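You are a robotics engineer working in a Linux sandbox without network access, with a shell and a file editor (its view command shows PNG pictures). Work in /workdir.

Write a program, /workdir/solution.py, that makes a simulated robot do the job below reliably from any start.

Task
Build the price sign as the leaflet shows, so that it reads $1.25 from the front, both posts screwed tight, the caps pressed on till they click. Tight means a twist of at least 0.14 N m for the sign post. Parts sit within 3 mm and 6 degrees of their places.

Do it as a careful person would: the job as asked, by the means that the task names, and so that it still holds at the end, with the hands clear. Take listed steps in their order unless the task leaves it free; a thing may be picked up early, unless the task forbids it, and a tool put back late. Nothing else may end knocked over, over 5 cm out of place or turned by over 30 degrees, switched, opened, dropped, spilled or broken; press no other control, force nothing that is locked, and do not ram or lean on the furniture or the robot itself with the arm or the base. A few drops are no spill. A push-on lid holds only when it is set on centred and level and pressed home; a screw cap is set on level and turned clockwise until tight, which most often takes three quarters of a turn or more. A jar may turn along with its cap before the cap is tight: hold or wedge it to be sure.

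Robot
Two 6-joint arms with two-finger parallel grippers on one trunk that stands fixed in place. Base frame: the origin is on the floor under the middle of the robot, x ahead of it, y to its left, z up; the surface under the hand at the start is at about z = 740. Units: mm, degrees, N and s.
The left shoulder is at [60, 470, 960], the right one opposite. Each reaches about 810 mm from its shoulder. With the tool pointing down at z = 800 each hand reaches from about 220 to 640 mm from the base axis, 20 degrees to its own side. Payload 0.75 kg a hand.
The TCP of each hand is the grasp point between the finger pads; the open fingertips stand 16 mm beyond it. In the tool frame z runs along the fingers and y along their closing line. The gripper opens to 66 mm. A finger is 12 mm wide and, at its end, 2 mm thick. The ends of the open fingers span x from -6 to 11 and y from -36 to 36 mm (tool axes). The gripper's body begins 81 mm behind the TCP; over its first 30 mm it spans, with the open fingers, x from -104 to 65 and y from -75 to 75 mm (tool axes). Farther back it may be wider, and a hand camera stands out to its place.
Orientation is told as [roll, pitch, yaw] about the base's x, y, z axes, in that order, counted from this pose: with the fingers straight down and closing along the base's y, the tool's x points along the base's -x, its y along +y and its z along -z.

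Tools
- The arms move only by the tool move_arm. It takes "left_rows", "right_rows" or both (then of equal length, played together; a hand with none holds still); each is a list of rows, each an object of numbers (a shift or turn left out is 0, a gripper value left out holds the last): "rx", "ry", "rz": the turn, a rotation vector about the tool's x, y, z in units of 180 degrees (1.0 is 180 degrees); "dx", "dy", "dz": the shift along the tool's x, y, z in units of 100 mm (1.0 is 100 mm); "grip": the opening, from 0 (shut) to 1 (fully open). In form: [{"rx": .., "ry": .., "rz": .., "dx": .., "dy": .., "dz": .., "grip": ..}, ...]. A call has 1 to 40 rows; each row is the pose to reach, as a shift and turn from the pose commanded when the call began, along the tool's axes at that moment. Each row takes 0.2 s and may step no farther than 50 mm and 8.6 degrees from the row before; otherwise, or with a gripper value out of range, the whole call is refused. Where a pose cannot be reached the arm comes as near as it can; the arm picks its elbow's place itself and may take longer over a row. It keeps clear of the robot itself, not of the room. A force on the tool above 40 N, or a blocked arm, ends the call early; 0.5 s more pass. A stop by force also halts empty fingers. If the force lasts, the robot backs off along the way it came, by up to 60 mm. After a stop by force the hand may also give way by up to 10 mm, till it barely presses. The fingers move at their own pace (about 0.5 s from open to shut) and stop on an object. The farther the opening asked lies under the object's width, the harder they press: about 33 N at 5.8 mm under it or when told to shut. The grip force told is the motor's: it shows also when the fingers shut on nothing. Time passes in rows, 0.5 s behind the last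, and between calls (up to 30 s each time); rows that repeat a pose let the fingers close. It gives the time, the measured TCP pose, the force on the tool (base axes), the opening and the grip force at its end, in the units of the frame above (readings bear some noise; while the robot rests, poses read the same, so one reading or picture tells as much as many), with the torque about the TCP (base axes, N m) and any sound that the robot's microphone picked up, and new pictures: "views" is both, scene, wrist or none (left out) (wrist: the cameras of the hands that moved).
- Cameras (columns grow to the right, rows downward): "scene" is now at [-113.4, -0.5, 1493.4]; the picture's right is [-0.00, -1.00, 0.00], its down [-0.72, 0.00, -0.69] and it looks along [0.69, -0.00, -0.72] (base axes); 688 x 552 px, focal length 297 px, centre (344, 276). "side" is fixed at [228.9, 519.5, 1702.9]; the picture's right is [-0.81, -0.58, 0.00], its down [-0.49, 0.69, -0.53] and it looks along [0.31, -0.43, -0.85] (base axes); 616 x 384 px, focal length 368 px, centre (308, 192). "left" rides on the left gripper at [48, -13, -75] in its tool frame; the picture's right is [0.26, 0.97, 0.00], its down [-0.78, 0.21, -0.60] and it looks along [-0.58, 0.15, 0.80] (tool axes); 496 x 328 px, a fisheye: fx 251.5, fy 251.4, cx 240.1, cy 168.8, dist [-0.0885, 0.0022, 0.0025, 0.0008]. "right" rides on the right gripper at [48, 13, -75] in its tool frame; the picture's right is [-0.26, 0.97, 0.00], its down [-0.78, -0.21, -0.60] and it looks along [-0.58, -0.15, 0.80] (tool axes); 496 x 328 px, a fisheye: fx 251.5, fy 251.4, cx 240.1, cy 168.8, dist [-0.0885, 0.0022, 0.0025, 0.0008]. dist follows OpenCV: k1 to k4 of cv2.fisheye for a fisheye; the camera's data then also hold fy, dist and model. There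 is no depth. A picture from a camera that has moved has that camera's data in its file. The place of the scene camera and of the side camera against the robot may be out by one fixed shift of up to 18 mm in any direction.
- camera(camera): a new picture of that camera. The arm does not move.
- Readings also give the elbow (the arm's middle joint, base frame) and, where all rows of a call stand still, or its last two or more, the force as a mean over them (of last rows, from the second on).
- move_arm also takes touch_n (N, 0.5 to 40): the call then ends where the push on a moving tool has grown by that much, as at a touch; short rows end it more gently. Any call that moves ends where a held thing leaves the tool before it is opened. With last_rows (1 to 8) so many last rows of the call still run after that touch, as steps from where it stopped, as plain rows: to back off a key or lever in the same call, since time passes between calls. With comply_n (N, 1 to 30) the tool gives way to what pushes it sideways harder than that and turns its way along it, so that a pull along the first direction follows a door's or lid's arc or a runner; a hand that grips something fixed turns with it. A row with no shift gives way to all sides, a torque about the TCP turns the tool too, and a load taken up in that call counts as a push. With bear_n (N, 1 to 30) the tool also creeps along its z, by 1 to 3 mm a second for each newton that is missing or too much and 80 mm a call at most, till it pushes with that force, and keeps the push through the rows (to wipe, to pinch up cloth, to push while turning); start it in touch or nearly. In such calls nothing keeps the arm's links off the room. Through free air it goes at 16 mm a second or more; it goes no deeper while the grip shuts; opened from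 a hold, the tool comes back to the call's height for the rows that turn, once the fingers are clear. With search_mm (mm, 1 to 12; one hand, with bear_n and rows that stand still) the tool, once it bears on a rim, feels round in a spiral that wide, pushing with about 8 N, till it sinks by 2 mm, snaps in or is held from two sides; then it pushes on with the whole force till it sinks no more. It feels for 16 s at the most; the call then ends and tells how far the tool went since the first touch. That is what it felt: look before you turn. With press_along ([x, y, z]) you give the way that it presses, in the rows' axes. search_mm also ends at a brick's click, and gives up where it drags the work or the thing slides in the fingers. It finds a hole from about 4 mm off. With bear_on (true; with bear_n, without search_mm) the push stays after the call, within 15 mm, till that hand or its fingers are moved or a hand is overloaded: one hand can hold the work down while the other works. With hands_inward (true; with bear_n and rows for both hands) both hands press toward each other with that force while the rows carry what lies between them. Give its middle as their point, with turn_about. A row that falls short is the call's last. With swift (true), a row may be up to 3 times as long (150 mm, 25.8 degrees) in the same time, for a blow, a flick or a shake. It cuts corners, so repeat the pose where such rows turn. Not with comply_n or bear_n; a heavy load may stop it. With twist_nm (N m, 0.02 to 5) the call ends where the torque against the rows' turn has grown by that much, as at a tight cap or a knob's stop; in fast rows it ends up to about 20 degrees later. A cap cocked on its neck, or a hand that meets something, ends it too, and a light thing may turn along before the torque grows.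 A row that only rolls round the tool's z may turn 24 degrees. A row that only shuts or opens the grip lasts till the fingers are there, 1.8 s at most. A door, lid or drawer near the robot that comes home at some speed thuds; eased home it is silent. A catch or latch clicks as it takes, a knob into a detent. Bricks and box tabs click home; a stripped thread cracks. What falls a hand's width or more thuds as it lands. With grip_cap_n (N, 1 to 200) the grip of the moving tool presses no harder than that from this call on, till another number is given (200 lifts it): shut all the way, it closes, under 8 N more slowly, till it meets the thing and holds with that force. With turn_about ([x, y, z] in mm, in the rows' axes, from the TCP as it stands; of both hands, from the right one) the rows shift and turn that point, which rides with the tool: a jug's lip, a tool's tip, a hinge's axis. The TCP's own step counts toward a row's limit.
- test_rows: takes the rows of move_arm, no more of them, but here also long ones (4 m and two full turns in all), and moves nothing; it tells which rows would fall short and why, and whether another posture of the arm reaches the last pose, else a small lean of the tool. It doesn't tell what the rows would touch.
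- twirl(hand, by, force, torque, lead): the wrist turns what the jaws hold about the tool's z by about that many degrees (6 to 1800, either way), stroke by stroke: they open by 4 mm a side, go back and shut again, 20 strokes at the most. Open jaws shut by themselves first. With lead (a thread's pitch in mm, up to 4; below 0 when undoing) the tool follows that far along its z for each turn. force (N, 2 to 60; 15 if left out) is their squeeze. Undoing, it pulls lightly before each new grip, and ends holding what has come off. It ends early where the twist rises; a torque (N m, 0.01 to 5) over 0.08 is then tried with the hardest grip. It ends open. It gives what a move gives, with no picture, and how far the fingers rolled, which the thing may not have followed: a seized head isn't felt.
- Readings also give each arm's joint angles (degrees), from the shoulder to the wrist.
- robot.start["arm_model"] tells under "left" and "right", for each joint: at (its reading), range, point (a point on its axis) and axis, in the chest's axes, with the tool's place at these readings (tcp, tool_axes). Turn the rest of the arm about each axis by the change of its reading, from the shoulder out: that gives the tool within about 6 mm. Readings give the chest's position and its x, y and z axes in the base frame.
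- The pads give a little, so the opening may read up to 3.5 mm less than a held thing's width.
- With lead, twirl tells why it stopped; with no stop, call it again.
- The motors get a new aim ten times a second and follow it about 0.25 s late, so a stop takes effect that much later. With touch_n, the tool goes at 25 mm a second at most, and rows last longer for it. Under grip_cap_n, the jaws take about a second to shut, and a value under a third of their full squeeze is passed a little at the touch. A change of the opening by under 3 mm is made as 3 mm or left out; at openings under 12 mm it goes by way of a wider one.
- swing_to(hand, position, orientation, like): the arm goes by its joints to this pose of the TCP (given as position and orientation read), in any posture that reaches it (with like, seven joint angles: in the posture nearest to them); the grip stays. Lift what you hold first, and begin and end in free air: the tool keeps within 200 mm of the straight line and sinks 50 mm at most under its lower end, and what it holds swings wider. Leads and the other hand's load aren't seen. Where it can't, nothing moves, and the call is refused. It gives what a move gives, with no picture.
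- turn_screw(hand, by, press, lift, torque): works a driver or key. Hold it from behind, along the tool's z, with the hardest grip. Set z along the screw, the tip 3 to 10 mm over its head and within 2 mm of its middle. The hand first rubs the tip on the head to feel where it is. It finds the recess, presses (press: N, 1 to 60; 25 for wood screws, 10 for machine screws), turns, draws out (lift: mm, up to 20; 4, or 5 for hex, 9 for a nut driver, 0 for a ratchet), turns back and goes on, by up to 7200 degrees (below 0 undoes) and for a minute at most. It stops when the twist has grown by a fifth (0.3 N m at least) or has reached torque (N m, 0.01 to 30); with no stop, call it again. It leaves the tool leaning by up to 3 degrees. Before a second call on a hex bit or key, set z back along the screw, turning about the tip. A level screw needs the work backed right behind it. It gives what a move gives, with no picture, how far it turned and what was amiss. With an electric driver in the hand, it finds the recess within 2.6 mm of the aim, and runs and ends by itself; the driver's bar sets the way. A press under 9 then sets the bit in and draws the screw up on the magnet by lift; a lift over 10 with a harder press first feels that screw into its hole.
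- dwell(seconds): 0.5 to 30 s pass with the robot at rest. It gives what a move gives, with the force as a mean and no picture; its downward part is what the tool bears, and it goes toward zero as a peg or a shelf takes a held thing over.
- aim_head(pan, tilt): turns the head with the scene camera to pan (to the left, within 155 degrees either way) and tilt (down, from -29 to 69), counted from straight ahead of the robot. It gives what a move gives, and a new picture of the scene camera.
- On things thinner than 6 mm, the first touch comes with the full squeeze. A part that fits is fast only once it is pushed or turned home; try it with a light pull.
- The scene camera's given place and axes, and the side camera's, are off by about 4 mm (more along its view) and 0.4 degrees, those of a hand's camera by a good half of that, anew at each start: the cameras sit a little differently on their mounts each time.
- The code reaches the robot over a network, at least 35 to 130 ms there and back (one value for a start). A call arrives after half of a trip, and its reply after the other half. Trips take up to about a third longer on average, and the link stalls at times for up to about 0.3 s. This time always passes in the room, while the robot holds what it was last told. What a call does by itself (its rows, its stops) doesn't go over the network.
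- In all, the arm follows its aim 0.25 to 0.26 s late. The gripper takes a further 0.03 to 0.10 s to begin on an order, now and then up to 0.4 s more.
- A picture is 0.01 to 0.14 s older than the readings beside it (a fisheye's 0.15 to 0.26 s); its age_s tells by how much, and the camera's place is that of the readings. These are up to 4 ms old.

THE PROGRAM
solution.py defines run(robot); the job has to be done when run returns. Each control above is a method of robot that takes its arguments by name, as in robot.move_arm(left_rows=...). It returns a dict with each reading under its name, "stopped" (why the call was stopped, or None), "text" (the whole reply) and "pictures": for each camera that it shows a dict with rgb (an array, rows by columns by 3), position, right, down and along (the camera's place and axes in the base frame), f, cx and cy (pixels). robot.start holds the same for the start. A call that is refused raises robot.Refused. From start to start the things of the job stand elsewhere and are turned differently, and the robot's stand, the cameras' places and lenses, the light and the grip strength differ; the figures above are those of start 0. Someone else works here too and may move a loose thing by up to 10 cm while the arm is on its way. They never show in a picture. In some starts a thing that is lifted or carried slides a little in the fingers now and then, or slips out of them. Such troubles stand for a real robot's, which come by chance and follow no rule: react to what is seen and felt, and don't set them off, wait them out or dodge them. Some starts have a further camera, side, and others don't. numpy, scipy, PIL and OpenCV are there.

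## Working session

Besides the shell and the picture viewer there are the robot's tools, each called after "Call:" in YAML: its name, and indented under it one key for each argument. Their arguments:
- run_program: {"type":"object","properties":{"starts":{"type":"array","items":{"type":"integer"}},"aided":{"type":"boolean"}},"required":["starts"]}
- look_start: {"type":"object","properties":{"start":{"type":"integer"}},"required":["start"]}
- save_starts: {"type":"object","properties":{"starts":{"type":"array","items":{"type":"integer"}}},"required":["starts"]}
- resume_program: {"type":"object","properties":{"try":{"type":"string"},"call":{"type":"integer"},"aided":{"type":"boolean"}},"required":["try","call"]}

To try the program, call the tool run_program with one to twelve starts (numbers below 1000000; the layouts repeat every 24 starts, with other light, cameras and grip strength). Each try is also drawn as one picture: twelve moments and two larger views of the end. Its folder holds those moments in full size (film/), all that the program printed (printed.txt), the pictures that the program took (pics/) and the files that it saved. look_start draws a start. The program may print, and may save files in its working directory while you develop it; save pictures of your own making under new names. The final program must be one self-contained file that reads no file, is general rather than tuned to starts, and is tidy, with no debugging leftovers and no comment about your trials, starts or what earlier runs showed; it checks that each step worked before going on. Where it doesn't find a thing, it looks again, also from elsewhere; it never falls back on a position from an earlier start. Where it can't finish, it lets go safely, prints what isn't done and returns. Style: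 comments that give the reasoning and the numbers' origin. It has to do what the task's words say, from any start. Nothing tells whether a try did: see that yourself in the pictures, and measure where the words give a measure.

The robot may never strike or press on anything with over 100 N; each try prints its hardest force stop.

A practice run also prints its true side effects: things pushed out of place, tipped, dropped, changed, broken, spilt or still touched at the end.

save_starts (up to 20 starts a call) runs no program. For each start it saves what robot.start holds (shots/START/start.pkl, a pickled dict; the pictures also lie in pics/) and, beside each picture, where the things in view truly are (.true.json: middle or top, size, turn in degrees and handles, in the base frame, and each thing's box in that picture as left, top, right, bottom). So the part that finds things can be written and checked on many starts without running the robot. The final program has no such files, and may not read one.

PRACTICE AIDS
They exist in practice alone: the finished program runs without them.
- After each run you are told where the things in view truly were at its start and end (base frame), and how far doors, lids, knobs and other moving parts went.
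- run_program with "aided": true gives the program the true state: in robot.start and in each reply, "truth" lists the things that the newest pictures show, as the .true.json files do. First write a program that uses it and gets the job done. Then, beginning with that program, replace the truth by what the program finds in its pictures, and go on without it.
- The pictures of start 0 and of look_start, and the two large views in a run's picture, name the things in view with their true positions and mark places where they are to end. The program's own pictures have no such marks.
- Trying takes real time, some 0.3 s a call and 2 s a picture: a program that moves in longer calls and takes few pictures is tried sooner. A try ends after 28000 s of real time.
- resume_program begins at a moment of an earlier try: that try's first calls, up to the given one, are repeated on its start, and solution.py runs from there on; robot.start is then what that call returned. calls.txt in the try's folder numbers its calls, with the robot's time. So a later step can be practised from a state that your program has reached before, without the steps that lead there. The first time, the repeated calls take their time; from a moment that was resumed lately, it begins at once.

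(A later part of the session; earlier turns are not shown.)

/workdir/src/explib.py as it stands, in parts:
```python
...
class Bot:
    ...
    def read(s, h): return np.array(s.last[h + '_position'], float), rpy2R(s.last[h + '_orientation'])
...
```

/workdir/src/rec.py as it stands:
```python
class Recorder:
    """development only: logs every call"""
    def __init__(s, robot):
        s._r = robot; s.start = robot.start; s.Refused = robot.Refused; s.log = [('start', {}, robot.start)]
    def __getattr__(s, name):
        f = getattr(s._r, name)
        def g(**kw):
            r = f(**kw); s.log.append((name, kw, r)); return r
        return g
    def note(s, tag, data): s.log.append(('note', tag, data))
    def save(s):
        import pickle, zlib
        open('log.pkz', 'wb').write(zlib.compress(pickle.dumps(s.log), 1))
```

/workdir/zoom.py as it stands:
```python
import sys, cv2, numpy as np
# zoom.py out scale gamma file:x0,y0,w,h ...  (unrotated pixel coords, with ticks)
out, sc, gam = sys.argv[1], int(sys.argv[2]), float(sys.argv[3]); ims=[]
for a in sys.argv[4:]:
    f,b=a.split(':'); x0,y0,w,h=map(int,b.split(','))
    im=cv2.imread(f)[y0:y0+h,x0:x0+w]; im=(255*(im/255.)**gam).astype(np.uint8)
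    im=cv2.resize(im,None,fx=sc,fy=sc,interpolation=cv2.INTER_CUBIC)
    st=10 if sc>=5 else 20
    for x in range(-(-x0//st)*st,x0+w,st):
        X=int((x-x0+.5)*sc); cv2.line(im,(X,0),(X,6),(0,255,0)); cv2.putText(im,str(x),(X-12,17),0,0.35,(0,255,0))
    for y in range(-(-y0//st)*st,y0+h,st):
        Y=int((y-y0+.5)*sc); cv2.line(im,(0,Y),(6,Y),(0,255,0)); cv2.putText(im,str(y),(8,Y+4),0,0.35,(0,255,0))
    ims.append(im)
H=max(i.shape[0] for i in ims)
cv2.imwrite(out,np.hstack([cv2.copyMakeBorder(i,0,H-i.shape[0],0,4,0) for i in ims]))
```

```bash
cd /workdir; ls -l --time-style=full-iso runs/*/printed.txt; cat runs/005*/printed.txt | cut -c1-200
```

```text
-rw-r--r-- 1 agent agent  7074 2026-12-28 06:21:17.172693106 +0000 runs/003_start0/printed.txt
-rw-r--r-- 1 agent agent 19172 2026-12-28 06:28:33.057966761 +0000 runs/004_start5/printed.txt
-rw-r--r-- 1 agent agent  2301 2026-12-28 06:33:53.312659149 +0000 runs/005_start13/printed.txt
-rw-r--r-- 1 agent agent  1613 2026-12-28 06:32:28.180662972 +0000 runs/005_start17/printed.txt
-rw-r--r-- 1 agent agent  2310 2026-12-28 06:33:56.828658991 +0000 runs/005_start23/printed.txt
-rw-r--r-- 1 agent agent  2179 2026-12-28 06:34:49.200656639 +0000 runs/005_start9/printed.txt
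clock: 1.7
left_position: [250.4, 449.5, 1017.7]
left_orientation: [0.2, 0.8, 0.1]
left_contact_force: [6.6, -0.5, 2.5]
left_torque: [0.04, 0.2, 0.03]
left_grip_width: 66.0
left_grasp_force: 0.0
left_
home t 1.7 cmd [ 250.  450. 1020.] [0. 0. 0.] read [250.4, 449.5, 1017.7] [0.2, 0.8, 0.1] F [6.6, -0.5, 2.5] T [0.04, 0.2, 0.03] w 66.0 0.0 q [6.2, -31.1, 0.0, 126.9, -0.1, 85.0, 6.2]
clock: 3.5
left_position: [250.1, 449.6, 1017.6]
left_orientation: [0.2, 0.7, 0.1]
left_contact_force: [6.2, -1.2, 2.3]
left_torque: [-0.04, 0.1, 0.02]
left_grip_width: 66.0
left_grasp_force: 0.1
left
home t 3.5 cmd [ 250. -450. 1020.] [0. 0. 0.] read [249.9, -451.5, 1018.2] [-0.3, 0.7, 0.1] F [5.5, 0.2, 3.1] T [-0.09, 0.2, 0.04] w 66.0 0.1 q [5.8, -31.3, 0.0, 126.9, -0.2, 85.1, 5.6]
left wobble 1 [-0.05 -0.26  0.   -0.93 -0.14 -0.1  -0.34] [ 0.09 -1.24  0.   -0.62 -0.08 -0.19  0.08] 13.6
left wobble 2 [ 0.05 -2.05  0.    0.33  0.57 -0.51 -0.18] [ 0.04 -1.01  0.   -0.34 -0.03 -0.47  0.02] 16.7
left wobble 3 [-0.02 -1.83  0.    0.14  0.09 -0.23  0.24] [-0.56 -1.93  0.   -1.27 -0.08 -0.81 -0.52] 19.9
left wobble 4 [ 0.09 -0.05  0.   -1.21 -0.59  0.42  0.26] [0.22 0.18 0.   0.14 0.27 0.65 0.08] 22.5
left [-0.06 -1.67  0.    0.34 -0.09 -0.75  0.21] 23.8
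left [-0.19 -0.22  0.   -0.98  0.22  0.21 -0.26] 25.4
left [-0.09 -1.91  0.    0.05  0.07 -0.33  0.42] 26.9
left [-0.09 -2.    0.    0.22 -0.04 -0.07  0.  ] 28.5
left [ 0.07 -0.31  0.   -0.83 -0.08  0.12  0.52] 30.8
Traceback (most recent call last):
  File "solution.py", line 93, in run
    try: work(robot)
         ~~~~^^^^^^^
  File "solution.py", line 128, in work
    b.last = robot.move_arm(**{h + '_rows': rows}); b.cmd[h] = (p1, R1)
             ~~~~~~~~~~~~~~^^^^^^^^^^^^^^^^^^^^^^^
  File "solution.py", line 85, in g
    r = f(**kw); s.log.append((name, kw, r)); return r
Refused: row 2 steps farther than a row can; nothing moved
clock: 1.8
left_position: [251.2, 449.1, 1018.4]
left_orientation: [-0.1, 0.3, -0.1]
left_contact_force: [5.1, -0.7, 2.3]
left_torque: [-0.02, -0.18, 0.01]
left_grip_width: 66.1
left_grasp_force: 0.0

home t 1.8 cmd [ 250.  450. 1020.] [0. 0. 0.] read [251.2, 449.1, 1018.4] [-0.1, 0.3, -0.1] F [5.1, -0.7, 2.3] T [-0.02, -0.18, 0.01] w 66.1 0.0 q [6.2, -31.3, 0.0, 126.9, 0.1, 84.7, 6.1]
clock: 3.7
left_position: [250.6, 449.3, 1017.8]
left_orientation: [-0.1, 0.4, -0.1]
left_contact_force: [4.9, -0.3, 1.2]
left_torque: [-0.01, -0.17, 0.05]
left_grip_width: 66.1
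left_grasp_force: 0.2

home t 3.7 cmd [ 250. -450. 1020.] [0. 0. 0.] read [250.5, -449.0, 1018.1] [-0.1, 0.7, -0.1] F [6.4, 1.0, 3.3] T [0.01, 0.25, 0.0] w 66.1 0.1 q [6.3, -31.2, 0.0, 126.8, 0.0, 85.0, 6.3]
Traceback (most recent call last):
  File "solution.py", line 93, in run
    try: work(robot)
         ~~~~^^^^^^^
  File "solution.py", line 128, in work
    b.last = robot.move_arm(**{h + '_rows': rows}); b.cmd[h] = (p1, R1)
             ~~~~~~~~~~~~~~^^^^^^^^^^^^^^^^^^^^^^^
  File "solution.py", line 85, in g
    r = f(**kw); s.log.append((name, kw, r)); return r
Refused: row 2 steps farther than a row can; nothing moved
clock: 1.7
left_position: [251.7, 449.9, 1017.8]
left_orientation: [0.2, 0.5, -0.1]
left_contact_force: [5.0, -2.2, 2.7]
left_torque: [0.07, -0.26, 0.02]
left_grip_width: 65.9
left_grasp_force: 0.0
le
home t 1.7 cmd [ 250.  450. 1020.] [0. 0. 0.] read [251.7, 449.9, 1017.8] [0.2, 0.5, -0.1] F [5.0, -2.2, 2.7] T [0.07, -0.26, 0.02] w 65.9 0.0 q [6.2, -31.1, 0.0, 126.8, -0.1, 84.8, 6.1]
clock: 3.9
left_position: [251.2, 449.8, 1017.2]
left_orientation: [0.2, 0.6, -0.1]
left_contact_force: [5.5, -0.6, 1.4]
left_torque: [0.03, -0.15, 0.02]
left_grip_width: 65.9
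left_grasp_force: 0.0
le
home t 3.9 cmd [ 250. -450. 1020.] [0. 0. 0.] read [250.1, -448.9, 1018.1] [0.1, 0.7, 0.2] F [4.2, 0.8, 3.1] T [0.05, 0.21, -0.03] w 65.9 0.1 q [6.1, -31.2, 0.0, 126.9, 0.2, 85.1, 5.8]
left wobble 1 [-0.08 -0.43  0.   -0.71 -0.09 -0.27 -0.26] [ 0.36 -1.43  0.   -0.44  0.02 -0.21  0.25] 14.8
left wobble 2 [ 0.04 -1.72  0.    0.22  0.41 -0.53 -0.05] [-0.4  -0.44  0.   -0.98  0.12 -0.15 -0.55] 19.2
left wobble 3 [-0.09 -0.22  0.   -0.97  0.12  0.17 -0.35] [-0.56 -1.61  0.   -1.5  -0.31 -0.69 -0.31] 22.1
left wobble 4 [ 0.17 -0.28  0.   -0.03 -0.48 -0.11 -0.21] [ 0.33  0.31  0.    0.38  0.3   0.64 -0.07] 25.1
left [-0.07 -0.29  0.   -0.84  0.25  0.09  0.27] 26.4
left [ 0.17 -0.42  0.   -0.78 -0.18 -0.26  0.09] 27.8
left [ 0.11 -1.1   0.    0.16 -0.08 -0.52 -0.28] 29.8
left [-0.13 -0.2   0.   -0.97  0.11  0.27 -0.16] 32.4
left [ 0.15 -1.77  0.    0.26 -0.55 -0.54  0.6 ] 33.6
Traceback (most recent call last):
  File "solution.py", line 93, in run
    try: work(robot)
         ~~~~^^^^^^^
  File "solution.py", line 128, in work
    b.last = robot.move_arm(**{h + '_rows': rows}); b.cmd[h] = (p1, R1)
             ~~~~~~~~~~~~~~^^^^^^^^^^^^^^^^^^^^^^^
  File "solution.py", line 85, in g
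    r = f(**kw); s.log.append((name, kw, r)); return r
Refused: row 2 steps farther than a row can; nothing moved
clock: 1.7
left_position: [251.6, 449.9, 1018.4]
left_orientation: [0.1, 0.2, -0.1]
left_contact_force: [6.8, -1.8, 2.0]
left_torque: [0.0, -0.24, -0.01]
left_grip_width: 66.0
left_grasp_force: 0.1
le
home t 1.7 cmd [ 250.  450. 1020.] [0. 0. 0.] read [251.6, 449.9, 1018.4] [0.1, 0.2, -0.1] F [6.8, -1.8, 2.0] T [0.0, -0.24, -0.01] w 66.0 0.1 q [6.2, -31.3, 0.0, 126.9, -0.1, 84.7, 6.0]
clock: 3.4
left_position: [250.7, 449.8, 1017.5]
left_orientation: [0.1, 0.4, -0.1]
left_contact_force: [6.0, -0.9, 2.5]
left_torque: [0.04, -0.12, -0.03]
left_grip_width: 66.0
left_grasp_force: 0.0
l
home t 3.4 cmd [ 250. -450. 1020.] [0. 0. 0.] read [251.0, -449.8, 1017.3] [0.0, 0.7, 0.0] F [4.9, 0.2, 2.2] T [0.15, -0.23, 0.02] w 66.0 0.1 q [6.0, -31.1, 0.0, 126.9, 0.1, 84.9, 5.9]
left wobble 1 [-0.04 -0.17  0.   -0.98  0.4  -0.46 -0.38] [ 0.07 -1.03  0.   -0.56 -0.03 -0.32  0.1 ] 13.4
left wobble 2 [ 0.23 -1.48  0.    0.   -0.46 -0.2   0.26] [ 0.   -0.99  0.   -0.88 -0.11  0.05  0.2 ] 17.1
left wobble 3 [-0.08 -0.26  0.   -0.91  0.14 -0.36 -0.33] [-0.55 -1.99  0.   -1.33 -0.05 -0.79 -0.53] 20.6
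left wobble 4 [ 0.1  -0.34  0.   -0.85 -0.1   0.09  0.11] [ 0.37 -0.03  0.    0.58  0.37  0.36  0.34] 24.1
left [ 0.   -1.83  0.    0.29  0.04 -0.62  0.1 ] 25.6
left [ 0.08 -1.34  0.    0.14 -0.48 -0.4  -0.12] 27.2
left [-0.   -0.27  0.   -1.08  0.13  0.3   0.16] 29.1
left [ 0.12 -0.21  0.   -1.1  -0.08  0.26 -0.48] 30.1
left [ 0.18 -0.49  0.   -0.78  0.11 -0.02  0.09] 32.0
right wobble 1 [-0.13 -0.29  0.   -0.87 -0.17 -0.33  0.06] [-0.29 -1.1   0.   -0.43  0.06 -0.18 -0.43] 44.0
right wobble 2 [-0.23 -1.33  0.   -0.03  0.57 -0.24 -0.27] [-0.09 -0.63  0.   -0.54  0.68 -0.51 -0.54] 48.1
right wobble 3 [ 0.21 -0.29  0.   -0.81 -0.55  0.3  -0.09] [-0.41 -2.61  0.   -1.38 -0.37 -0.2  -0.28] 51.7
right wobble 4 [ 0.04 -0.34  0.   -0.92  0.44  0.15  0.3 ] [ 0.43 -0.02  0.    0.28  0.44  0.6   0.02] 54.5
right [-0.04 -1.51  0.    0.32 -0.15 -0.59 -0.01] 55.5
right [-0.18 -0.25  0.   -1.04 -0.36  0.37  0.15] 56.6
right [ 0.02 -1.72  0.   -0.31 -0.29  0.13 -0.15] 57.8
right [-0.13 -1.64  0.   -0.11  0.37 -0.13  0.19] 59.8
right [ 0.07 -0.44  0.   -0.8  -0.13  0.16  0.06] 61.6
```

```bash
cd /workdir
P=runs/005_start9/pics; ls $P | grep png | tr '\n' ' '; python3 zoom.py v/a.png 2 0.45 $P/005_left.png:0,0,496,328 $P/006_left.png:0,0,496,328; python3 zoom.py v/b.png 2 0.45 $P/007_left.png:0,0,496,328 runs/004_start5/pics/051_left.png:0,0,496,328; python3 -c "
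import cv2,numpy as np
cv2.imwrite('v/a.png',np.vstack([cv2.imread('v/a.png'),cv2.imread('v/b.png')]))"
```

```text
000_left.png 000_right.png 000_scene.png 000_side.png 003_scene.png 004_scene.png 005_left.png 006_left.png 007_left.png 011_left.png 013_left.png 016_left.png 018_left.png 020_left.png 023_left.png 025_left.png 027_left.png 030_left.png 032_left.png 034_left.png 036_left.png 039_left.png 041_right.png 042_right.png 043_right.png 047_right.png 050_right.png 052_right.png 054_right.png 057_right.png 059_right.png 061_right.png 063_right.png 066_right.png 068_right.png 070_right.png 072_right.png 075_right.png 
```

View /workdir/v/a.png

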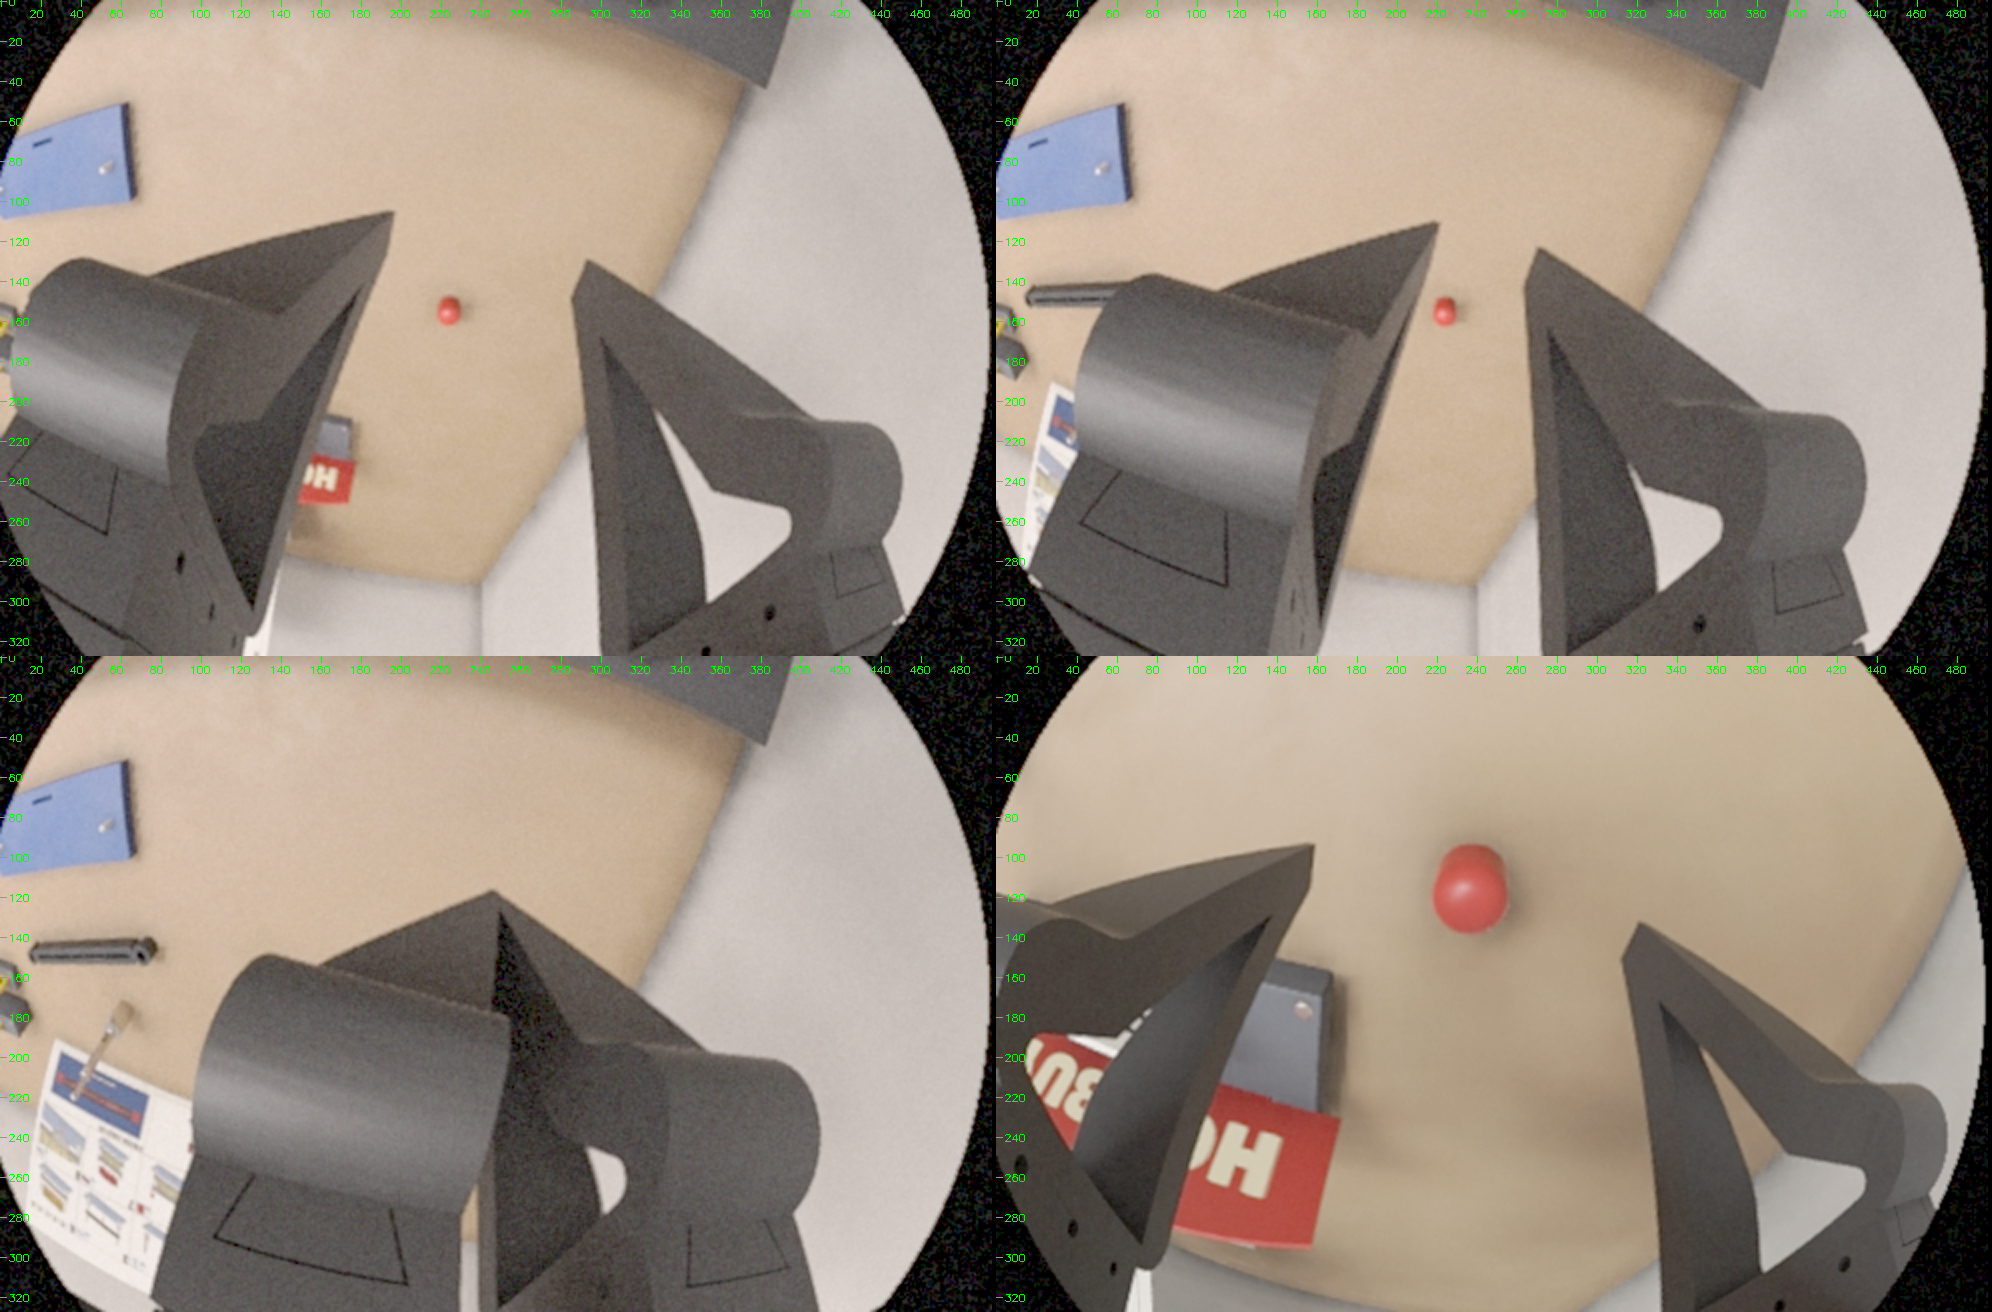

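```bash
cd /workdir; cat > src/a_geom.py <<'EOF'
import itertools

import cv2
import numpy as np
from scipy.spatial.transform import Rotation

# ---------------------------------------------------------------------------
# Poses and the arms' kinematics. Lengths are mm, angles degrees, poses 4 x 4.
# ---------------------------------------------------------------------------

HANDS = ("left", "right")
OTHER = {"left": "right", "right": "left"}
TABLE = 740.0
DOWN = np.diag([-1.0, 1.0, -1.0])  # the tool's axes at orientation [0, 0, 0]
UP = np.array([0.0, 0.0, 1.0])

# Link lengths: robot.start["arm_model"] turned back to zero readings.
SHOULDER = {"left": np.array([60.0, 470.0, 960.0]), "right": np.array([60.0, -470.0, 960.0])}
ROLL_SIGN = {"left": -1.0, "right": 1.0}
UPPER_ARM = np.array([59.6, 0.0, 300.0])
FOREARM = 300.0
WRIST_TO_TCP = 199.8


def rot_x(a):
    c, s = np.cos(np.radians(a)), np.sin(np.radians(a))
    return np.array([[1, 0, 0], [0, c, -s], [0, s, c]])


def rot_y(a):
    c, s = np.cos(np.radians(a)), np.sin(np.radians(a))
    return np.array([[c, 0, s], [0, 1, 0], [-s, 0, c]])


def rot_z(a):
    c, s = np.cos(np.radians(a)), np.sin(np.radians(a))
    return np.array([[c, -s, 0], [s, c, 0], [0, 0, 1]])


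def turn(vector):
    return cv2.Rodrigues(np.radians(np.asarray(vector, float)))[0]


def turn_of(R):
    skew = np.array([R[2, 1] - R[1, 2], R[0, 2] - R[2, 0], R[1, 0] - R[0, 1]]) / 2
    sine, cosine = np.linalg.norm(skew), (np.trace(R) - 1) / 2
    if cosine < -0.9:
        return Rotation.from_matrix(R).as_rotvec(degrees=True)
    return np.degrees(skew * (np.arctan2(sine, cosine) / sine if sine > 1e-9 else 1.0))


def pose(p=(0, 0, 0), R=None):
    T = np.eye(4)
    T[:3, 3] = p
    if R is not None:
        T[:3, :3] = R
    return T


def nudge(x):
    """The pose of a shift x[:3] and a turn x[3:]."""
    return pose(x[:3], turn(x[3:]))


def gap(A, B):
    """Shift and turn from A to B, in A's axes."""
    D = inverse(A) @ B
    return np.r_[D[:3, 3], turn_of(D[:3, :3])]


def inverse(T):
    return pose(-T[:3, :3].T @ T[:3, 3], T[:3, :3].T)


def carry(T, points):
    return np.asarray(points, float) @ T[:3, :3].T + T[:3, 3]


def shifted(T, by):
    return pose(T[:3, 3] + by, T[:3, :3])


def between(A, B, share):
    return A @ nudge(gap(A, B) * share)


def standing(x, y, yaw=0.0, z=TABLE):
    return pose((x, y, z), rot_z(yaw))


def yaw_of(T):
    return np.degrees(np.arctan2(T[1, 0], T[0, 0]))


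def lean_of(T):
    return np.degrees(np.arccos(np.clip(T[2, 2], -1, 1)))


def wrap(angle, period=360.0):
    return (angle + period / 2) % period - period / 2


def unit(v):
    v = np.asarray(v, float)
    return v / np.maximum(np.linalg.norm(v, axis=-1, keepdims=True), 1e-12)


def length(v):
    return np.linalg.norm(v, axis=-1)


def tool_axes(yaw=0.0, pitch=0.0):
    """Fingers down and turned by yaw, then tipped about their closing line to point along yaw."""
    return rot_z(yaw) @ rot_y(-pitch) @ DOWN


def forward(hand, q):
    """The tool's pose at the six joint angles q."""
    s = ROLL_SIGN[hand]
    R = rot_z(s * q[0]) @ rot_y(q[1])
    p = SHOULDER[hand] + R @ UPPER_ARM
    R = R @ rot_y(q[2])
    p = p + R[:, 2] * FOREARM
    R = R @ rot_z(s * q[3]) @ rot_y(q[4]) @ rot_z(s * q[5])
    return pose(p + R[:, 2] * WRIST_TO_TCP, R)


def joints(hand, T):
    """Joint angles for a tool pose (elbow up, wrist bent down), or None beyond reach."""
    s = ROLL_SIGN[hand]
    w = T[:3, 3] - T[:3, 2] * WRIST_TO_TCP - SHOULDER[hand]
    upper, crank = length(UPPER_ARM), np.arctan2(UPPER_ARM[0], UPPER_ARM[2])
    cosine = (w @ w - upper ** 2 - FOREARM ** 2) / (2 * upper * FOREARM)
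    if abs(cosine) >= 1:
        return None
    bend = np.arccos(cosine)
    swing = np.degrees(np.arctan2(w[1], w[0]))
    shoulder = np.degrees(np.arctan2(np.hypot(w[0], w[1]), w[2]) - crank
                          - np.arctan2(FOREARM * np.sin(bend), upper + FOREARM * cosine))
    elbow = np.degrees(bend + crank)
    M = (rot_z(swing) @ rot_y(shoulder + elbow)).T @ T[:3, :3]
    return np.array([s * swing, shoulder, elbow, s * np.degrees(np.arctan2(M[1, 2], M[0, 2])),
                     np.degrees(np.arccos(np.clip(M[2, 2], -1, 1))),
                     s * np.degrees(np.arctan2(M[2, 1], -M[2, 0]))])


def read_pose(reply, hand):
    R = Rotation.from_euler("xyz", reply[hand + "_orientation"], degrees=True).as_matrix() @ DOWN
    return pose(reply[hand + "_position"], R)


EOF
cat > src/b_shapes.py <<'EOF'
# ---------------------------------------------------------------------------
# Shapes: the edges that a thing shows and the solids with which it hides others.
# ---------------------------------------------------------------------------

BLUE, YELLOW, RED, DARK, WHITE, CHROME, SLATE = range(7)
EDGE_STEP = 2.0


class Shape:
    """Edge samples (point, tangent, the normals of the two faces, stuff, is a hole's rim),
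    upright round bodies, whose outline depends on the viewpoint, and hiding solids."""

    def __init__(self):
        self.edges = np.zeros((0, 14))
        self.rounds = np.zeros((0, 7))  # x, y, radius, z, the normal's radial and z part, stuff
        self.boxes = []
        self.drums = []

    def _add(self, points, tangents, first, second, stuff, hole=False):
        n = len(points)
        parts = [np.broadcast_to(v, (n, 3)) for v in (points, tangents, first, second)]
        self.edges = np.vstack([self.edges, np.hstack(parts + [np.tile([stuff, hole], (n, 1))])])

    def line(self, a, b, first, second, stuff, hole=False):
        a, b = np.array(a, float), np.array(b, float)
        n = max(1, int(length(b - a) / EDGE_STEP) - 1)
        shares = (np.arange(n) + 1) / (n + 1)
        self._add(a + shares[:, None] * (b - a), unit(b - a), unit(first), unit(second), stuff, hole)

    def rim(self, x, y, z, radius, facing, stuff, hole=False):
        a = np.linspace(0, 2 * np.pi, max(16, int(2 * np.pi * radius / EDGE_STEP)), endpoint=False)
        out = np.c_[np.cos(a), np.sin(a), 0 * a]
        self._add(out * radius + (x, y, z), np.cross(UP, out), UP * facing, -out if hole else out, stuff, hole)

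    def box(self, low, high, stuff):
        corners, axes = np.array([low, high], float), np.eye(3)
        for i, j, k in ((0, 1, 2), (1, 2, 0), (2, 0, 1)):
            for u, v in itertools.product((0, 1), repeat=2):
                ends = corners.copy()
                ends[:, j], ends[:, k] = corners[u, j], corners[v, k]
                self.line(*ends, axes[j] * (2 * u - 1), axes[k] * (2 * v - 1), stuff)
        self.boxes.append(corners)
        return self

    def slot(self, x, y, z, long, wide, stuff):
        for s in (-1, 1):
            self.line((x - long / 2, y + s * wide / 2, z), (x + long / 2, y + s * wide / 2, z),
                      UP, (0, -s, 0), stuff, True)
            self.line((x + s * long / 2, y - wide / 2, z), (x + s * long / 2, y + wide / 2, z),
                      UP, (-s, 0, 0), stuff, True)

    def lathe(self, x, y, profile, stuff):
        """A smooth round surface through the (radius, z) points of profile, listed upward."""
        profile = np.array(profile, float)
        along = unit(np.gradient(profile, axis=0))
        n = len(profile)
        self.rounds = np.vstack([self.rounds, np.c_[np.tile([x, y], (n, 1)), profile, along[:, 1], -along[:, 0],
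                                                    np.full(n, stuff)]])

    def drum(self, x, y, radius, low, high, stuff):
        heights = np.linspace(low, high, max(4, int((high - low) / EDGE_STEP) + 1))[1:-1]
        self.lathe(x, y, [(radius, z) for z in heights], stuff)
        self.rim(x, y, low, radius, -1, stuff)
        self.rim(x, y, high, radius, 1, stuff)
        self.drums.append((x, y, radius, low, high))
        return self

    def plate(self, outline, thick, stuff):
        """A card standing in the x-z plane; outline runs anticlockwise seen from the front (-y)."""
        points = np.array([(x, 0, z) for x, z in outline], float)
        half = np.array([0, thick / 2, 0])
        for a, b in zip(points, np.roll(points, -1, axis=0)):
            out = np.array([b[2] - a[2], 0, a[0] - b[0]])
            for s in (-1, 1):
                self.line(a + s * half, b + s * half, (0, s, 0), out, stuff)
        return self

    def seen_from(self, eye):
        """Edges facing the eye: points, tangents, outward directions, stuff, kind (0 outline, 1 crease, 2 hole)."""
        P, T, A, B = (self.edges[:, i:i + 3] for i in (0, 3, 6, 9))
        sight = unit(eye - P)
        a, b = np.sum(A * sight, 1), np.sum(B * sight, 1)
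        hole = self.edges[:, 13] > 0
        keep = np.where(hole, a > 0.15, np.maximum(a, b) > 0.02)
        kind = np.where(hole, 2, np.minimum(a, b) > 0.02)
        # Across a crease or a hole's rim "outward" points from the first face to the second.
        out = np.where((kind == 0)[:, None], A + B, B - A * (kind == 1)[:, None])
        found = [np.c_[P, T, out, self.edges[:, 12], kind][keep]]
        x, y, radius, z, radial, rising, stuff = self.rounds.T
        far, bearing = np.hypot(eye[0] - x, eye[1] - y), np.arctan2(eye[1] - y, eye[0] - x)
        cosine = (radial * radius + rising * (z - eye[2])) / np.maximum(radial * far, 1e-6)
        for s in (-1, 1):
            angle = bearing + s * np.arccos(np.clip(cosine, -1, 1))
            P = np.c_[x + radius * np.cos(angle), y + radius * np.sin(angle), z]
            N = np.c_[radial * np.cos(angle), radial * np.sin(angle), rising]
            found.append(np.c_[P, unit(np.cross(N, eye - P)), N, stuff, 0 * z][np.abs(cosine) < 1])
        return np.vstack(found)

    def hides(self, eye, points, grow):
        """Which of the points lie behind or in a solid that is grown by so many mm."""
        ray = points - eye
        ray = np.where(np.abs(ray) < 1e-9, 1e-9, ray)
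        hidden = np.zeros(len(points), bool)
        for low, high in self.boxes:
            t = np.stack([(low - grow - eye) / ray, (high + grow - eye) / ray])
            enter, leave = t.min(0).max(1), t.max(0).min(1)
            hidden |= (enter < np.minimum(leave, 1)) & (leave > 0)
        for x, y, radius, low, high in self.drums:
            offset = eye[:2] - (x, y)
            a, b = np.sum(ray[:, :2] ** 2, 1), ray[:, :2] @ offset
            square = b * b - a * (offset @ offset - (radius + grow) ** 2)
            root = np.sqrt(np.maximum(square, 0))
            t = np.stack([(low - grow - eye[2]) / ray[:, 2], (high + grow - eye[2]) / ray[:, 2]])
            enter, leave = np.maximum(t.min(0), (-b - root) / a), np.minimum(t.max(0), (-b + root) / a)
            hidden |= (square > 0) & (enter < np.minimum(leave, 1)) & (leave > 0)
        return hidden


EOF
cat > src/c_view.py <<'EOF'
# ---------------------------------------------------------------------------
# Pictures, and fitting shapes to the edges in them.
# ---------------------------------------------------------------------------

def ramp(value, low, high):
    return np.clip((value - low) / (high - low), 0.0, 1.0)


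def traits(rgb):
    """For each stuff a number that is high on it; ratios, so that the light's strength drops out."""
    r, g, b = rgb[..., 0], rgb[..., 1], rgb[..., 2]
    blue = (b - r) / (b + r + 20)
    dark = -np.log((r + g + b) / 3 + 12)
    return np.stack([blue, (np.minimum(r, g) - b) / (g + b + 20), (r - np.maximum(g, b)) / (r + g + 20),
                     dark, np.log(np.minimum(r, b) + 12), 0 * r, blue + 0.3 * dark], -1)


class View:
    """One picture with its lens."""

    def __init__(self, picture):
        self.rgb = np.asarray(picture["rgb"], np.float32)
        self.height, self.width = self.rgb.shape[:2]
        self.smooth = cv2.GaussianBlur(self.rgb, (0, 0), 0.6)
        self.f = np.array([picture["f"], picture.get("fy", picture["f"])])
        self.dist = picture.get("dist")
        self.centre = np.array([picture["cx"], picture["cy"]]) - 0.5
        u, _, v = np.linalg.svd(np.array([picture["right"], picture["down"], picture["along"]], float).T)
        self.given = pose(picture["position"], u @ v)
        self.usable = np.zeros((self.height, self.width), bool)
        self.usable[3:-3, 3:-3] = True
        if self.dist is not None:
            rows, columns = np.mgrid[:self.height, :self.width]
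            self.usable &= np.hypot(columns - self.centre[0], rows - self.centre[1]) < 245  # the image circle

    def _bent(self, angle):
        return angle * np.polyval(np.r_[self.dist[::-1], 1.0], angle * angle)

    def project(self, P):
        if self.dist is None:
            return P[..., :2] / np.maximum(P[..., 2:], 1e-3) * self.f + self.centre
        radius = np.maximum(length(P[..., :2]), 1e-9)
        angle = np.minimum(np.arctan2(radius, P[..., 2]), 1.5)
        return P[..., :2] * (self._bent(angle) / radius)[..., None] * self.f + self.centre

    def rays(self, pixels):
        d = (np.asarray(pixels, float) - self.centre) / self.f
        if self.dist is None:
            return unit(np.concatenate([d, np.ones_like(d[..., :1])], -1))
        angles = np.linspace(0, 1.5, 600)
        angle = np.interp(length(d), self._bent(angles), angles)[..., None]
        return np.concatenate([unit(d) * np.sin(angle), np.cos(angle)], -1)

    def sees(self, pixels):
        u, v = np.round(pixels).astype(int).T
        inside = (u >= 0) & (u < self.width) & (v >= 0) & (v < self.height)
        return inside & self.usable[np.clip(v, 0, self.height - 1), np.clip(u, 0, self.width - 1)]

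    def sample(self, image, pixels):
        pixels = pixels.astype(np.float32)
        return cv2.remap(image, pixels[..., 0], pixels[..., 1], cv2.INTER_LINEAR, borderMode=cv2.BORDER_REPLICATE)


class Outline:
    """The edge samples of one shape as a view should show them, and the edges found across each."""

    def __init__(self, view, shape, place, hiders=(), spacing=3.0):
        """place and the hiders' places are poses in the camera's frame."""
        self.view = view
        found = shape.seen_from(inverse(place)[:3, 3])
        P = carry(place, found[:, :3])
        pixels = view.project(P)
        keep = (P[:, 2] > 5) & view.sees(pixels)
        for other, where in ((shape, place), *hiders):
            back = inverse(where)
            keep[keep] = ~other.hides(back[:3, 3], carry(back, P[keep]), -0.25 if other is shape else 0.4)
        along = view.project(P + found[:, 3:6] @ place[:3, :3].T * 0.1) - pixels
        keep &= length(along) * 10 * length(P) / view.f[0] > 0.2  # an edge seen end-on has no direction
        # One sample to a cell, as close neighbours tell the same.
        index = np.flatnonzero(keep)
        index = index[np.argsort(found[index, 10], kind="stable")]
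        cells = np.floor(pixels[index] / spacing).astype(int)
        index = index[np.unique(cells[:, 0] * 4096 + cells[:, 1], return_index=True)[1]]
        found, P, self.pixels, along = found[index], P[index], pixels[index], unit(along[index])
        normal = np.c_[along[:, 1], -along[:, 0]]
        outward = view.project(P + found[:, 6:9] @ place[:3, :3].T * 0.1) - self.pixels
        self.normal = normal * np.where(np.sum(normal * outward, 1) < 0, -1, 1)[:, None]
        self.points, self.stuff, self.kind = found[:, :3], found[:, 9].astype(int), found[:, 10].astype(int)
        # Pixels along the normal for each mm and degree that the shape moves in its own axes.
        slope = np.stack([np.sum((view.project(P + axis * 0.1) - self.pixels) * self.normal, 1) * 10
                          for axis in place[:3, :3].T], 1)
        self.slope = np.c_[slope, np.radians(np.cross(self.points, slope))]

    def search(self, reach):
        """For each sample the four likeliest edges within reach pixels: offsets and weights."""
        n, view = len(self.pixels), self.view
        self.offsets, self.weights = np.zeros((n, 4)), np.zeros((n, 4))
        if not n:
            return self
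        steps = np.arange(-reach - 2.5, reach + 2.6, 0.5)
        line = self.pixels[:, None] + steps[None, :, None] * self.normal[:, None]
        side = (self.normal[:, ::-1] * (1, -1))[:, None]
        colour = sum(view.sample(view.smooth, line + k * side) for k in (-1.2, 0, 1.2)) / 3
        rise = length(colour[:, 2:] - colour[:, :-2]) / np.sqrt(3)
        before, middle, after = rise[:, 2:-4], rise[:, 3:-3], rise[:, 4:-2]
        inner, outer = colour[:, 1:-7], colour[:, 7:-1]
        curve = np.minimum(before - 2 * middle + after, -1e-6)
        offsets = steps[4:-4] + np.clip((before - after) / (4 * curve), -0.25, 0.25)
        weights = ramp(middle / np.sqrt((inner + outer).mean(2) / 2 + 25), 0.12, 0.7)
        weights *= (middle >= before) & (middle > after) & view.sees(line[:, 4:-4].reshape(-1, 2)).reshape(n, -1)
        weights *= self._agreement(inner, outer)
        best = np.argsort(-weights, axis=1)[:, :4]
        self.offsets, self.weights = np.take_along_axis(offsets, best, 1), np.take_along_axis(weights, best, 1)
        return self

    def _agreement(self, inner, outer):
        """How well the colours on both sides of an edge suit the sample's stuff and kind."""
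        stuff, kind = self.stuff[:, None], self.kind[:, None]
        inside, outside = traits(inner), traits(outer)
        own_in, own_out = (np.take_along_axis(t, stuff[..., None], 2)[..., 0] for t in (inside, outside))
        # Per stuff: the trait's value from which it is that stuff, and its drop at a clear outline.
        start = np.array([0.0, 0.25, 0.22, -5.0, 4.0, -9.0, -1.75])[stuff]
        width = np.array([0.12, 0.15, 0.12, 0.35, 0.4, 1.0, 0.12])[stuff]
        drop = np.array([0.12, 0.15, 0.12, 0.25, 0.2, 1.0, 0.1])[stuff]
        is_in, is_out = ramp(own_in, start, start + width), ramp(own_out, start, start + width)
        outline = np.where(stuff == CHROME, 0.7, is_in * (0.15 + 0.85 * ramp(own_in - own_out, 0.2 * drop, drop)))
        crease = 0.5 * is_in * is_out
        hole = is_in * ramp(outside[..., DARK] - inside[..., DARK], 0.05, 0.25)
        return np.choose(kind, [outline, crease, hole])


CLUTTER = 0.08  # the weight of "no edge of mine is here"


def edge_likelihood(offsets, weights, moved, sigma):
    return weights * np.exp(-0.5 * ((offsets - moved[..., None]) / sigma) ** 2)


def settle(slope, offsets, weights, mean, spread, start, sigmas, noise):
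    """Expectation-maximisation: the step x, drawn from (mean, spread), that puts the samples on edges.
    Gives x, its covariance and a score."""
    x, prior = start, np.linalg.inv(spread)
    for sigma in sigmas:
        like = edge_likelihood(offsets, weights, slope @ x, sigma)
        share = like / (CLUTTER + like.sum(1, keepdims=True)) / max(noise, sigma) ** 2
        firmness = prior + (slope * share.sum(1)[:, None]).T @ slope
        x = np.linalg.solve(firmness, prior @ mean + slope.T @ (share * offsets).sum(1))
    like = edge_likelihood(offsets, weights, slope @ x, sigmas[-1])
    # Neighbouring samples are not independent, so the evidence is counted at a third.
    score = np.log1p(like.sum(1) / CLUTTER).sum() / 3 - 0.5 * (x - mean) @ prior @ (x - mean)
    return x, np.linalg.inv(firmness), score


def best_start(slope, offsets, weights, spread, noise, tries=1500):
    """The best of many random steps from the prior, each of the most promising ones settled first."""
    rng = np.random.default_rng(0)
    steps = rng.standard_normal((tries, len(spread))) * rng.uniform(0.3, 1.3, (tries, 1))
    steps[0] = 0
    penalty = 0.5 * np.sum(steps ** 2, 1)
    steps = steps @ np.linalg.cholesky(spread).T
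    few = rng.permutation(len(slope))[:160]
    like = edge_likelihood(offsets[few], weights[few], steps @ slope[few].T, 2.5).sum(2)
    scores = np.log1p(like / CLUTTER).sum(1) / 3 - penalty
    zero = np.zeros(len(spread))
    results = [settle(slope, offsets, weights, zero, spread, steps[i], (3, 2.5, 2, 1.5, 1.2, 1, 0.8, 0.8), noise)
               for i in {0, *np.argsort(-scores)[:12]}]
    return max(results, key=lambda result: result[2])[0]


EOF
cat > dev.py <<'EOF'
import pickle, zlib, glob, sys, json, time
import numpy as np
np.set_printoptions(precision=2, suppress=True, linewidth=200)
def source(upto='zz'):
    return ''.join(open(f).read() for f in sorted(glob.glob('/workdir/src/[a-z]_*.py')) if f.split('/')[-1] < upto)
def loadlog(d):
    return pickle.loads(zlib.decompress(open(d + '/log.pkz', 'rb').read()))
def draw(view, outlines, scale=2, gamma=0.7, crop=None):
    import cv2
    im = (255 * (view.rgb[..., ::-1] / 255) ** gamma).astype(np.uint8)
    im[~view.usable] = (im[~view.usable] * 0.6 + np.array([40, 0, 40])).astype(np.uint8)
    im = cv2.resize(im, None, fx=scale, fy=scale, interpolation=cv2.INTER_CUBIC)
    for o in outlines:
        ok = (o.weights * (np.abs(o.offsets) < 1.0)).max(1) > 0.15 if hasattr(o, 'weights') and len(o.pixels) else np.ones(len(o.pixels), bool)
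        for p, g in zip(o.pixels, ok):
            cv2.circle(im, tuple(np.round(((p + .5) * scale - .5) * 16).astype(int)), 12, (0, 255, 0) if g else (255, 0, 255), -1, cv2.LINE_AA, 4)
    if crop is not None:
        x, y, w, h = crop; im = im[int(y * scale):int((y + h) * scale), int(x * scale):int((x + w) * scale)]
    return im
def sheet(ims, cols, out='/workdir/v/a.png'):
    import cv2
    H = max(i.shape[0] for i in ims); W = max(i.shape[1] for i in ims)
    ims = [cv2.copyMakeBorder(i, 0, H - i.shape[0], 0, W - i.shape[1], 0) for i in ims]
    while len(ims) % cols: ims.append(np.zeros_like(ims[0]))
    cv2.imwrite(out, np.vstack([np.hstack(ims[i:i + cols]) for i in range(0, len(ims), cols)]))
EOF
cat > t1.py <<'EOF'
from dev import *; exec(source())
from scipy.optimize import least_squares
# triangulate finger points from start 9 left
L=loadlog('runs/005_start9'); pic=L[0][2]['pictures']['left']; V=View(pic)
M=pose((48,-13,-74.5),Rotation.from_euler('xyz',[-36.64,0,75.15],degrees=True).as_matrix())
def px(P,s,w): return V.project(carry(inverse(M),np.array([P[0],s*(P[1]+w/2),P[2]])))
def tri(obs):
    r=least_squares(lambda P:np.concatenate([px(P,s,w)-np.array(u) for s,w,u in obs]),[0,5,0]); return r.x,np.abs(r.fun).max()
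print('tip near',tri([(1,39.6,(293.5,129)),(1,19.8,(272,123)),(1,0,(247,117)),(-1,39.6,(196,105)),(-1,19.8,(221,110))]))
print('tip far',tri([(1,39.6,(285.5,148.5)),(1,19.8,(265,142)),(-1,39.6,(193,128))]))
print('junction',tri([(1,39.6,(408,209)),(1,19.8,(385,204)),(1,0,(352,197)),(-1,39.6,(75,137)),(-1,19.8,(112,144)),(-1,0,(160,154))]))
print('knuckle out',tri([(1,39.6,(451,238)),(1,19.8,(435,238)),(1,0,(410,238)),(-1,39.6,(6,175)),(-1,19.8,(40,195)),(-1,0,(97,218))]))
print('knuckle top out',tri([(1,39.6,(433,211)),(1,19.8,(415,207)),(1,0,(387,202)),(-1,39.6,(40,128)),(-1,19.8,(77,136)),(-1,0,(135,149))]))
print('knuckle top in',tri([(1,19.8,(372,203)),(1,0,(320,194)),(-1,39.6,(101,148)),(-1,19.8,(176,162)),(-1,0,(254,182))]))
print('notch',tri([(1,39.6,(440,271)),(1,19.8,(423,273)),(1,0,(397,278)),(-1,19.8,(40,226)),(-1,0,(105,252))]))
print('notch in',tri([(1,39.6,(410,275)),(1,19.8,(377,279)),(1,0,(325,280)),(-1,39.6,(83,240)),(-1,19.8,(152,262)),(-1,0,(232,279))]))
print('base out',tri([(1,39.6,(452,308)),(1,19.8,(435,315)),(-1,19.8,(16,283)),(-1,0,(76,316))]))
print('window apex',tri([(1,39.6,(301,168)),(1,19.8,(276,163)),(-1,39.6,(179,143))]))
print('window corner',tri([(1,39.6,(357,245)),(1,19.8,(323,242)),(-1,39.6,(129,209)),(-1,19.8,(178,220))]))
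for s,w,u in [(1,39.6,(300,327)),(1,19.8,(272,327)),(1,0,(240,327)),(-1,39.6,(131,313)),(-1,19.8,(162,327)),(1,39.6,(293,220)),(1,19.8,(269,220))]:
    r=M[:3,:3]@V.rays(u); t=(s*w/2-M[1,3])/r[1]; print(s,w,M[:3,3]+t*r)
EOF
python3 t1.py
```

```text
tip near (array([ 9.22,  0.25, 13.94]), np.float64(0.772508471210358))
tip far (array([ 0.74, -0.44, 11.73]), np.float64(1.4328196867517136))
junction (array([ 20.71,  20.84, -37.9 ]), np.float64(3.5402870426937625))
knuckle out (array([ 25.84,  23.93, -57.18]), np.float64(12.749268623002564))
knuckle top out (array([ 26.35,  23.8 , -45.05]), np.float64(3.9485898547426075))
knuckle top in (array([ 27.76,   6.13, -48.38]), np.float64(10.466779912869498))
notch (array([ 21.13,  23.43, -60.17]), np.float64(5.765003008279024))
notch in (array([ 21.49,   6.78, -59.91]), np.float64(2.761435917597737))
base out (array([ 19.86,  24.99, -70.38]), np.float64(3.3780879431259336))
window apex (array([ 2.67,  2.06, -3.95]), np.float64(0.9862161335387327))
window corner (array([ 11.67,   5.35, -44.31]), np.float64(0.4964933099366817))
1 39.6 [-12.09  19.8  -56.91]
1 19.8 [ -7.96   9.9  -57.86]
1 0 [ -0.72   0.   -60.25]
-1 39.6 [ 10.88 -19.8  -64.53]
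-1 19.8 [110.83  -9.9  -89.61]
1 39.6 [ -6.87  19.8  -20.52]
1 19.8 [ -4.08   9.9  -24.84]
```

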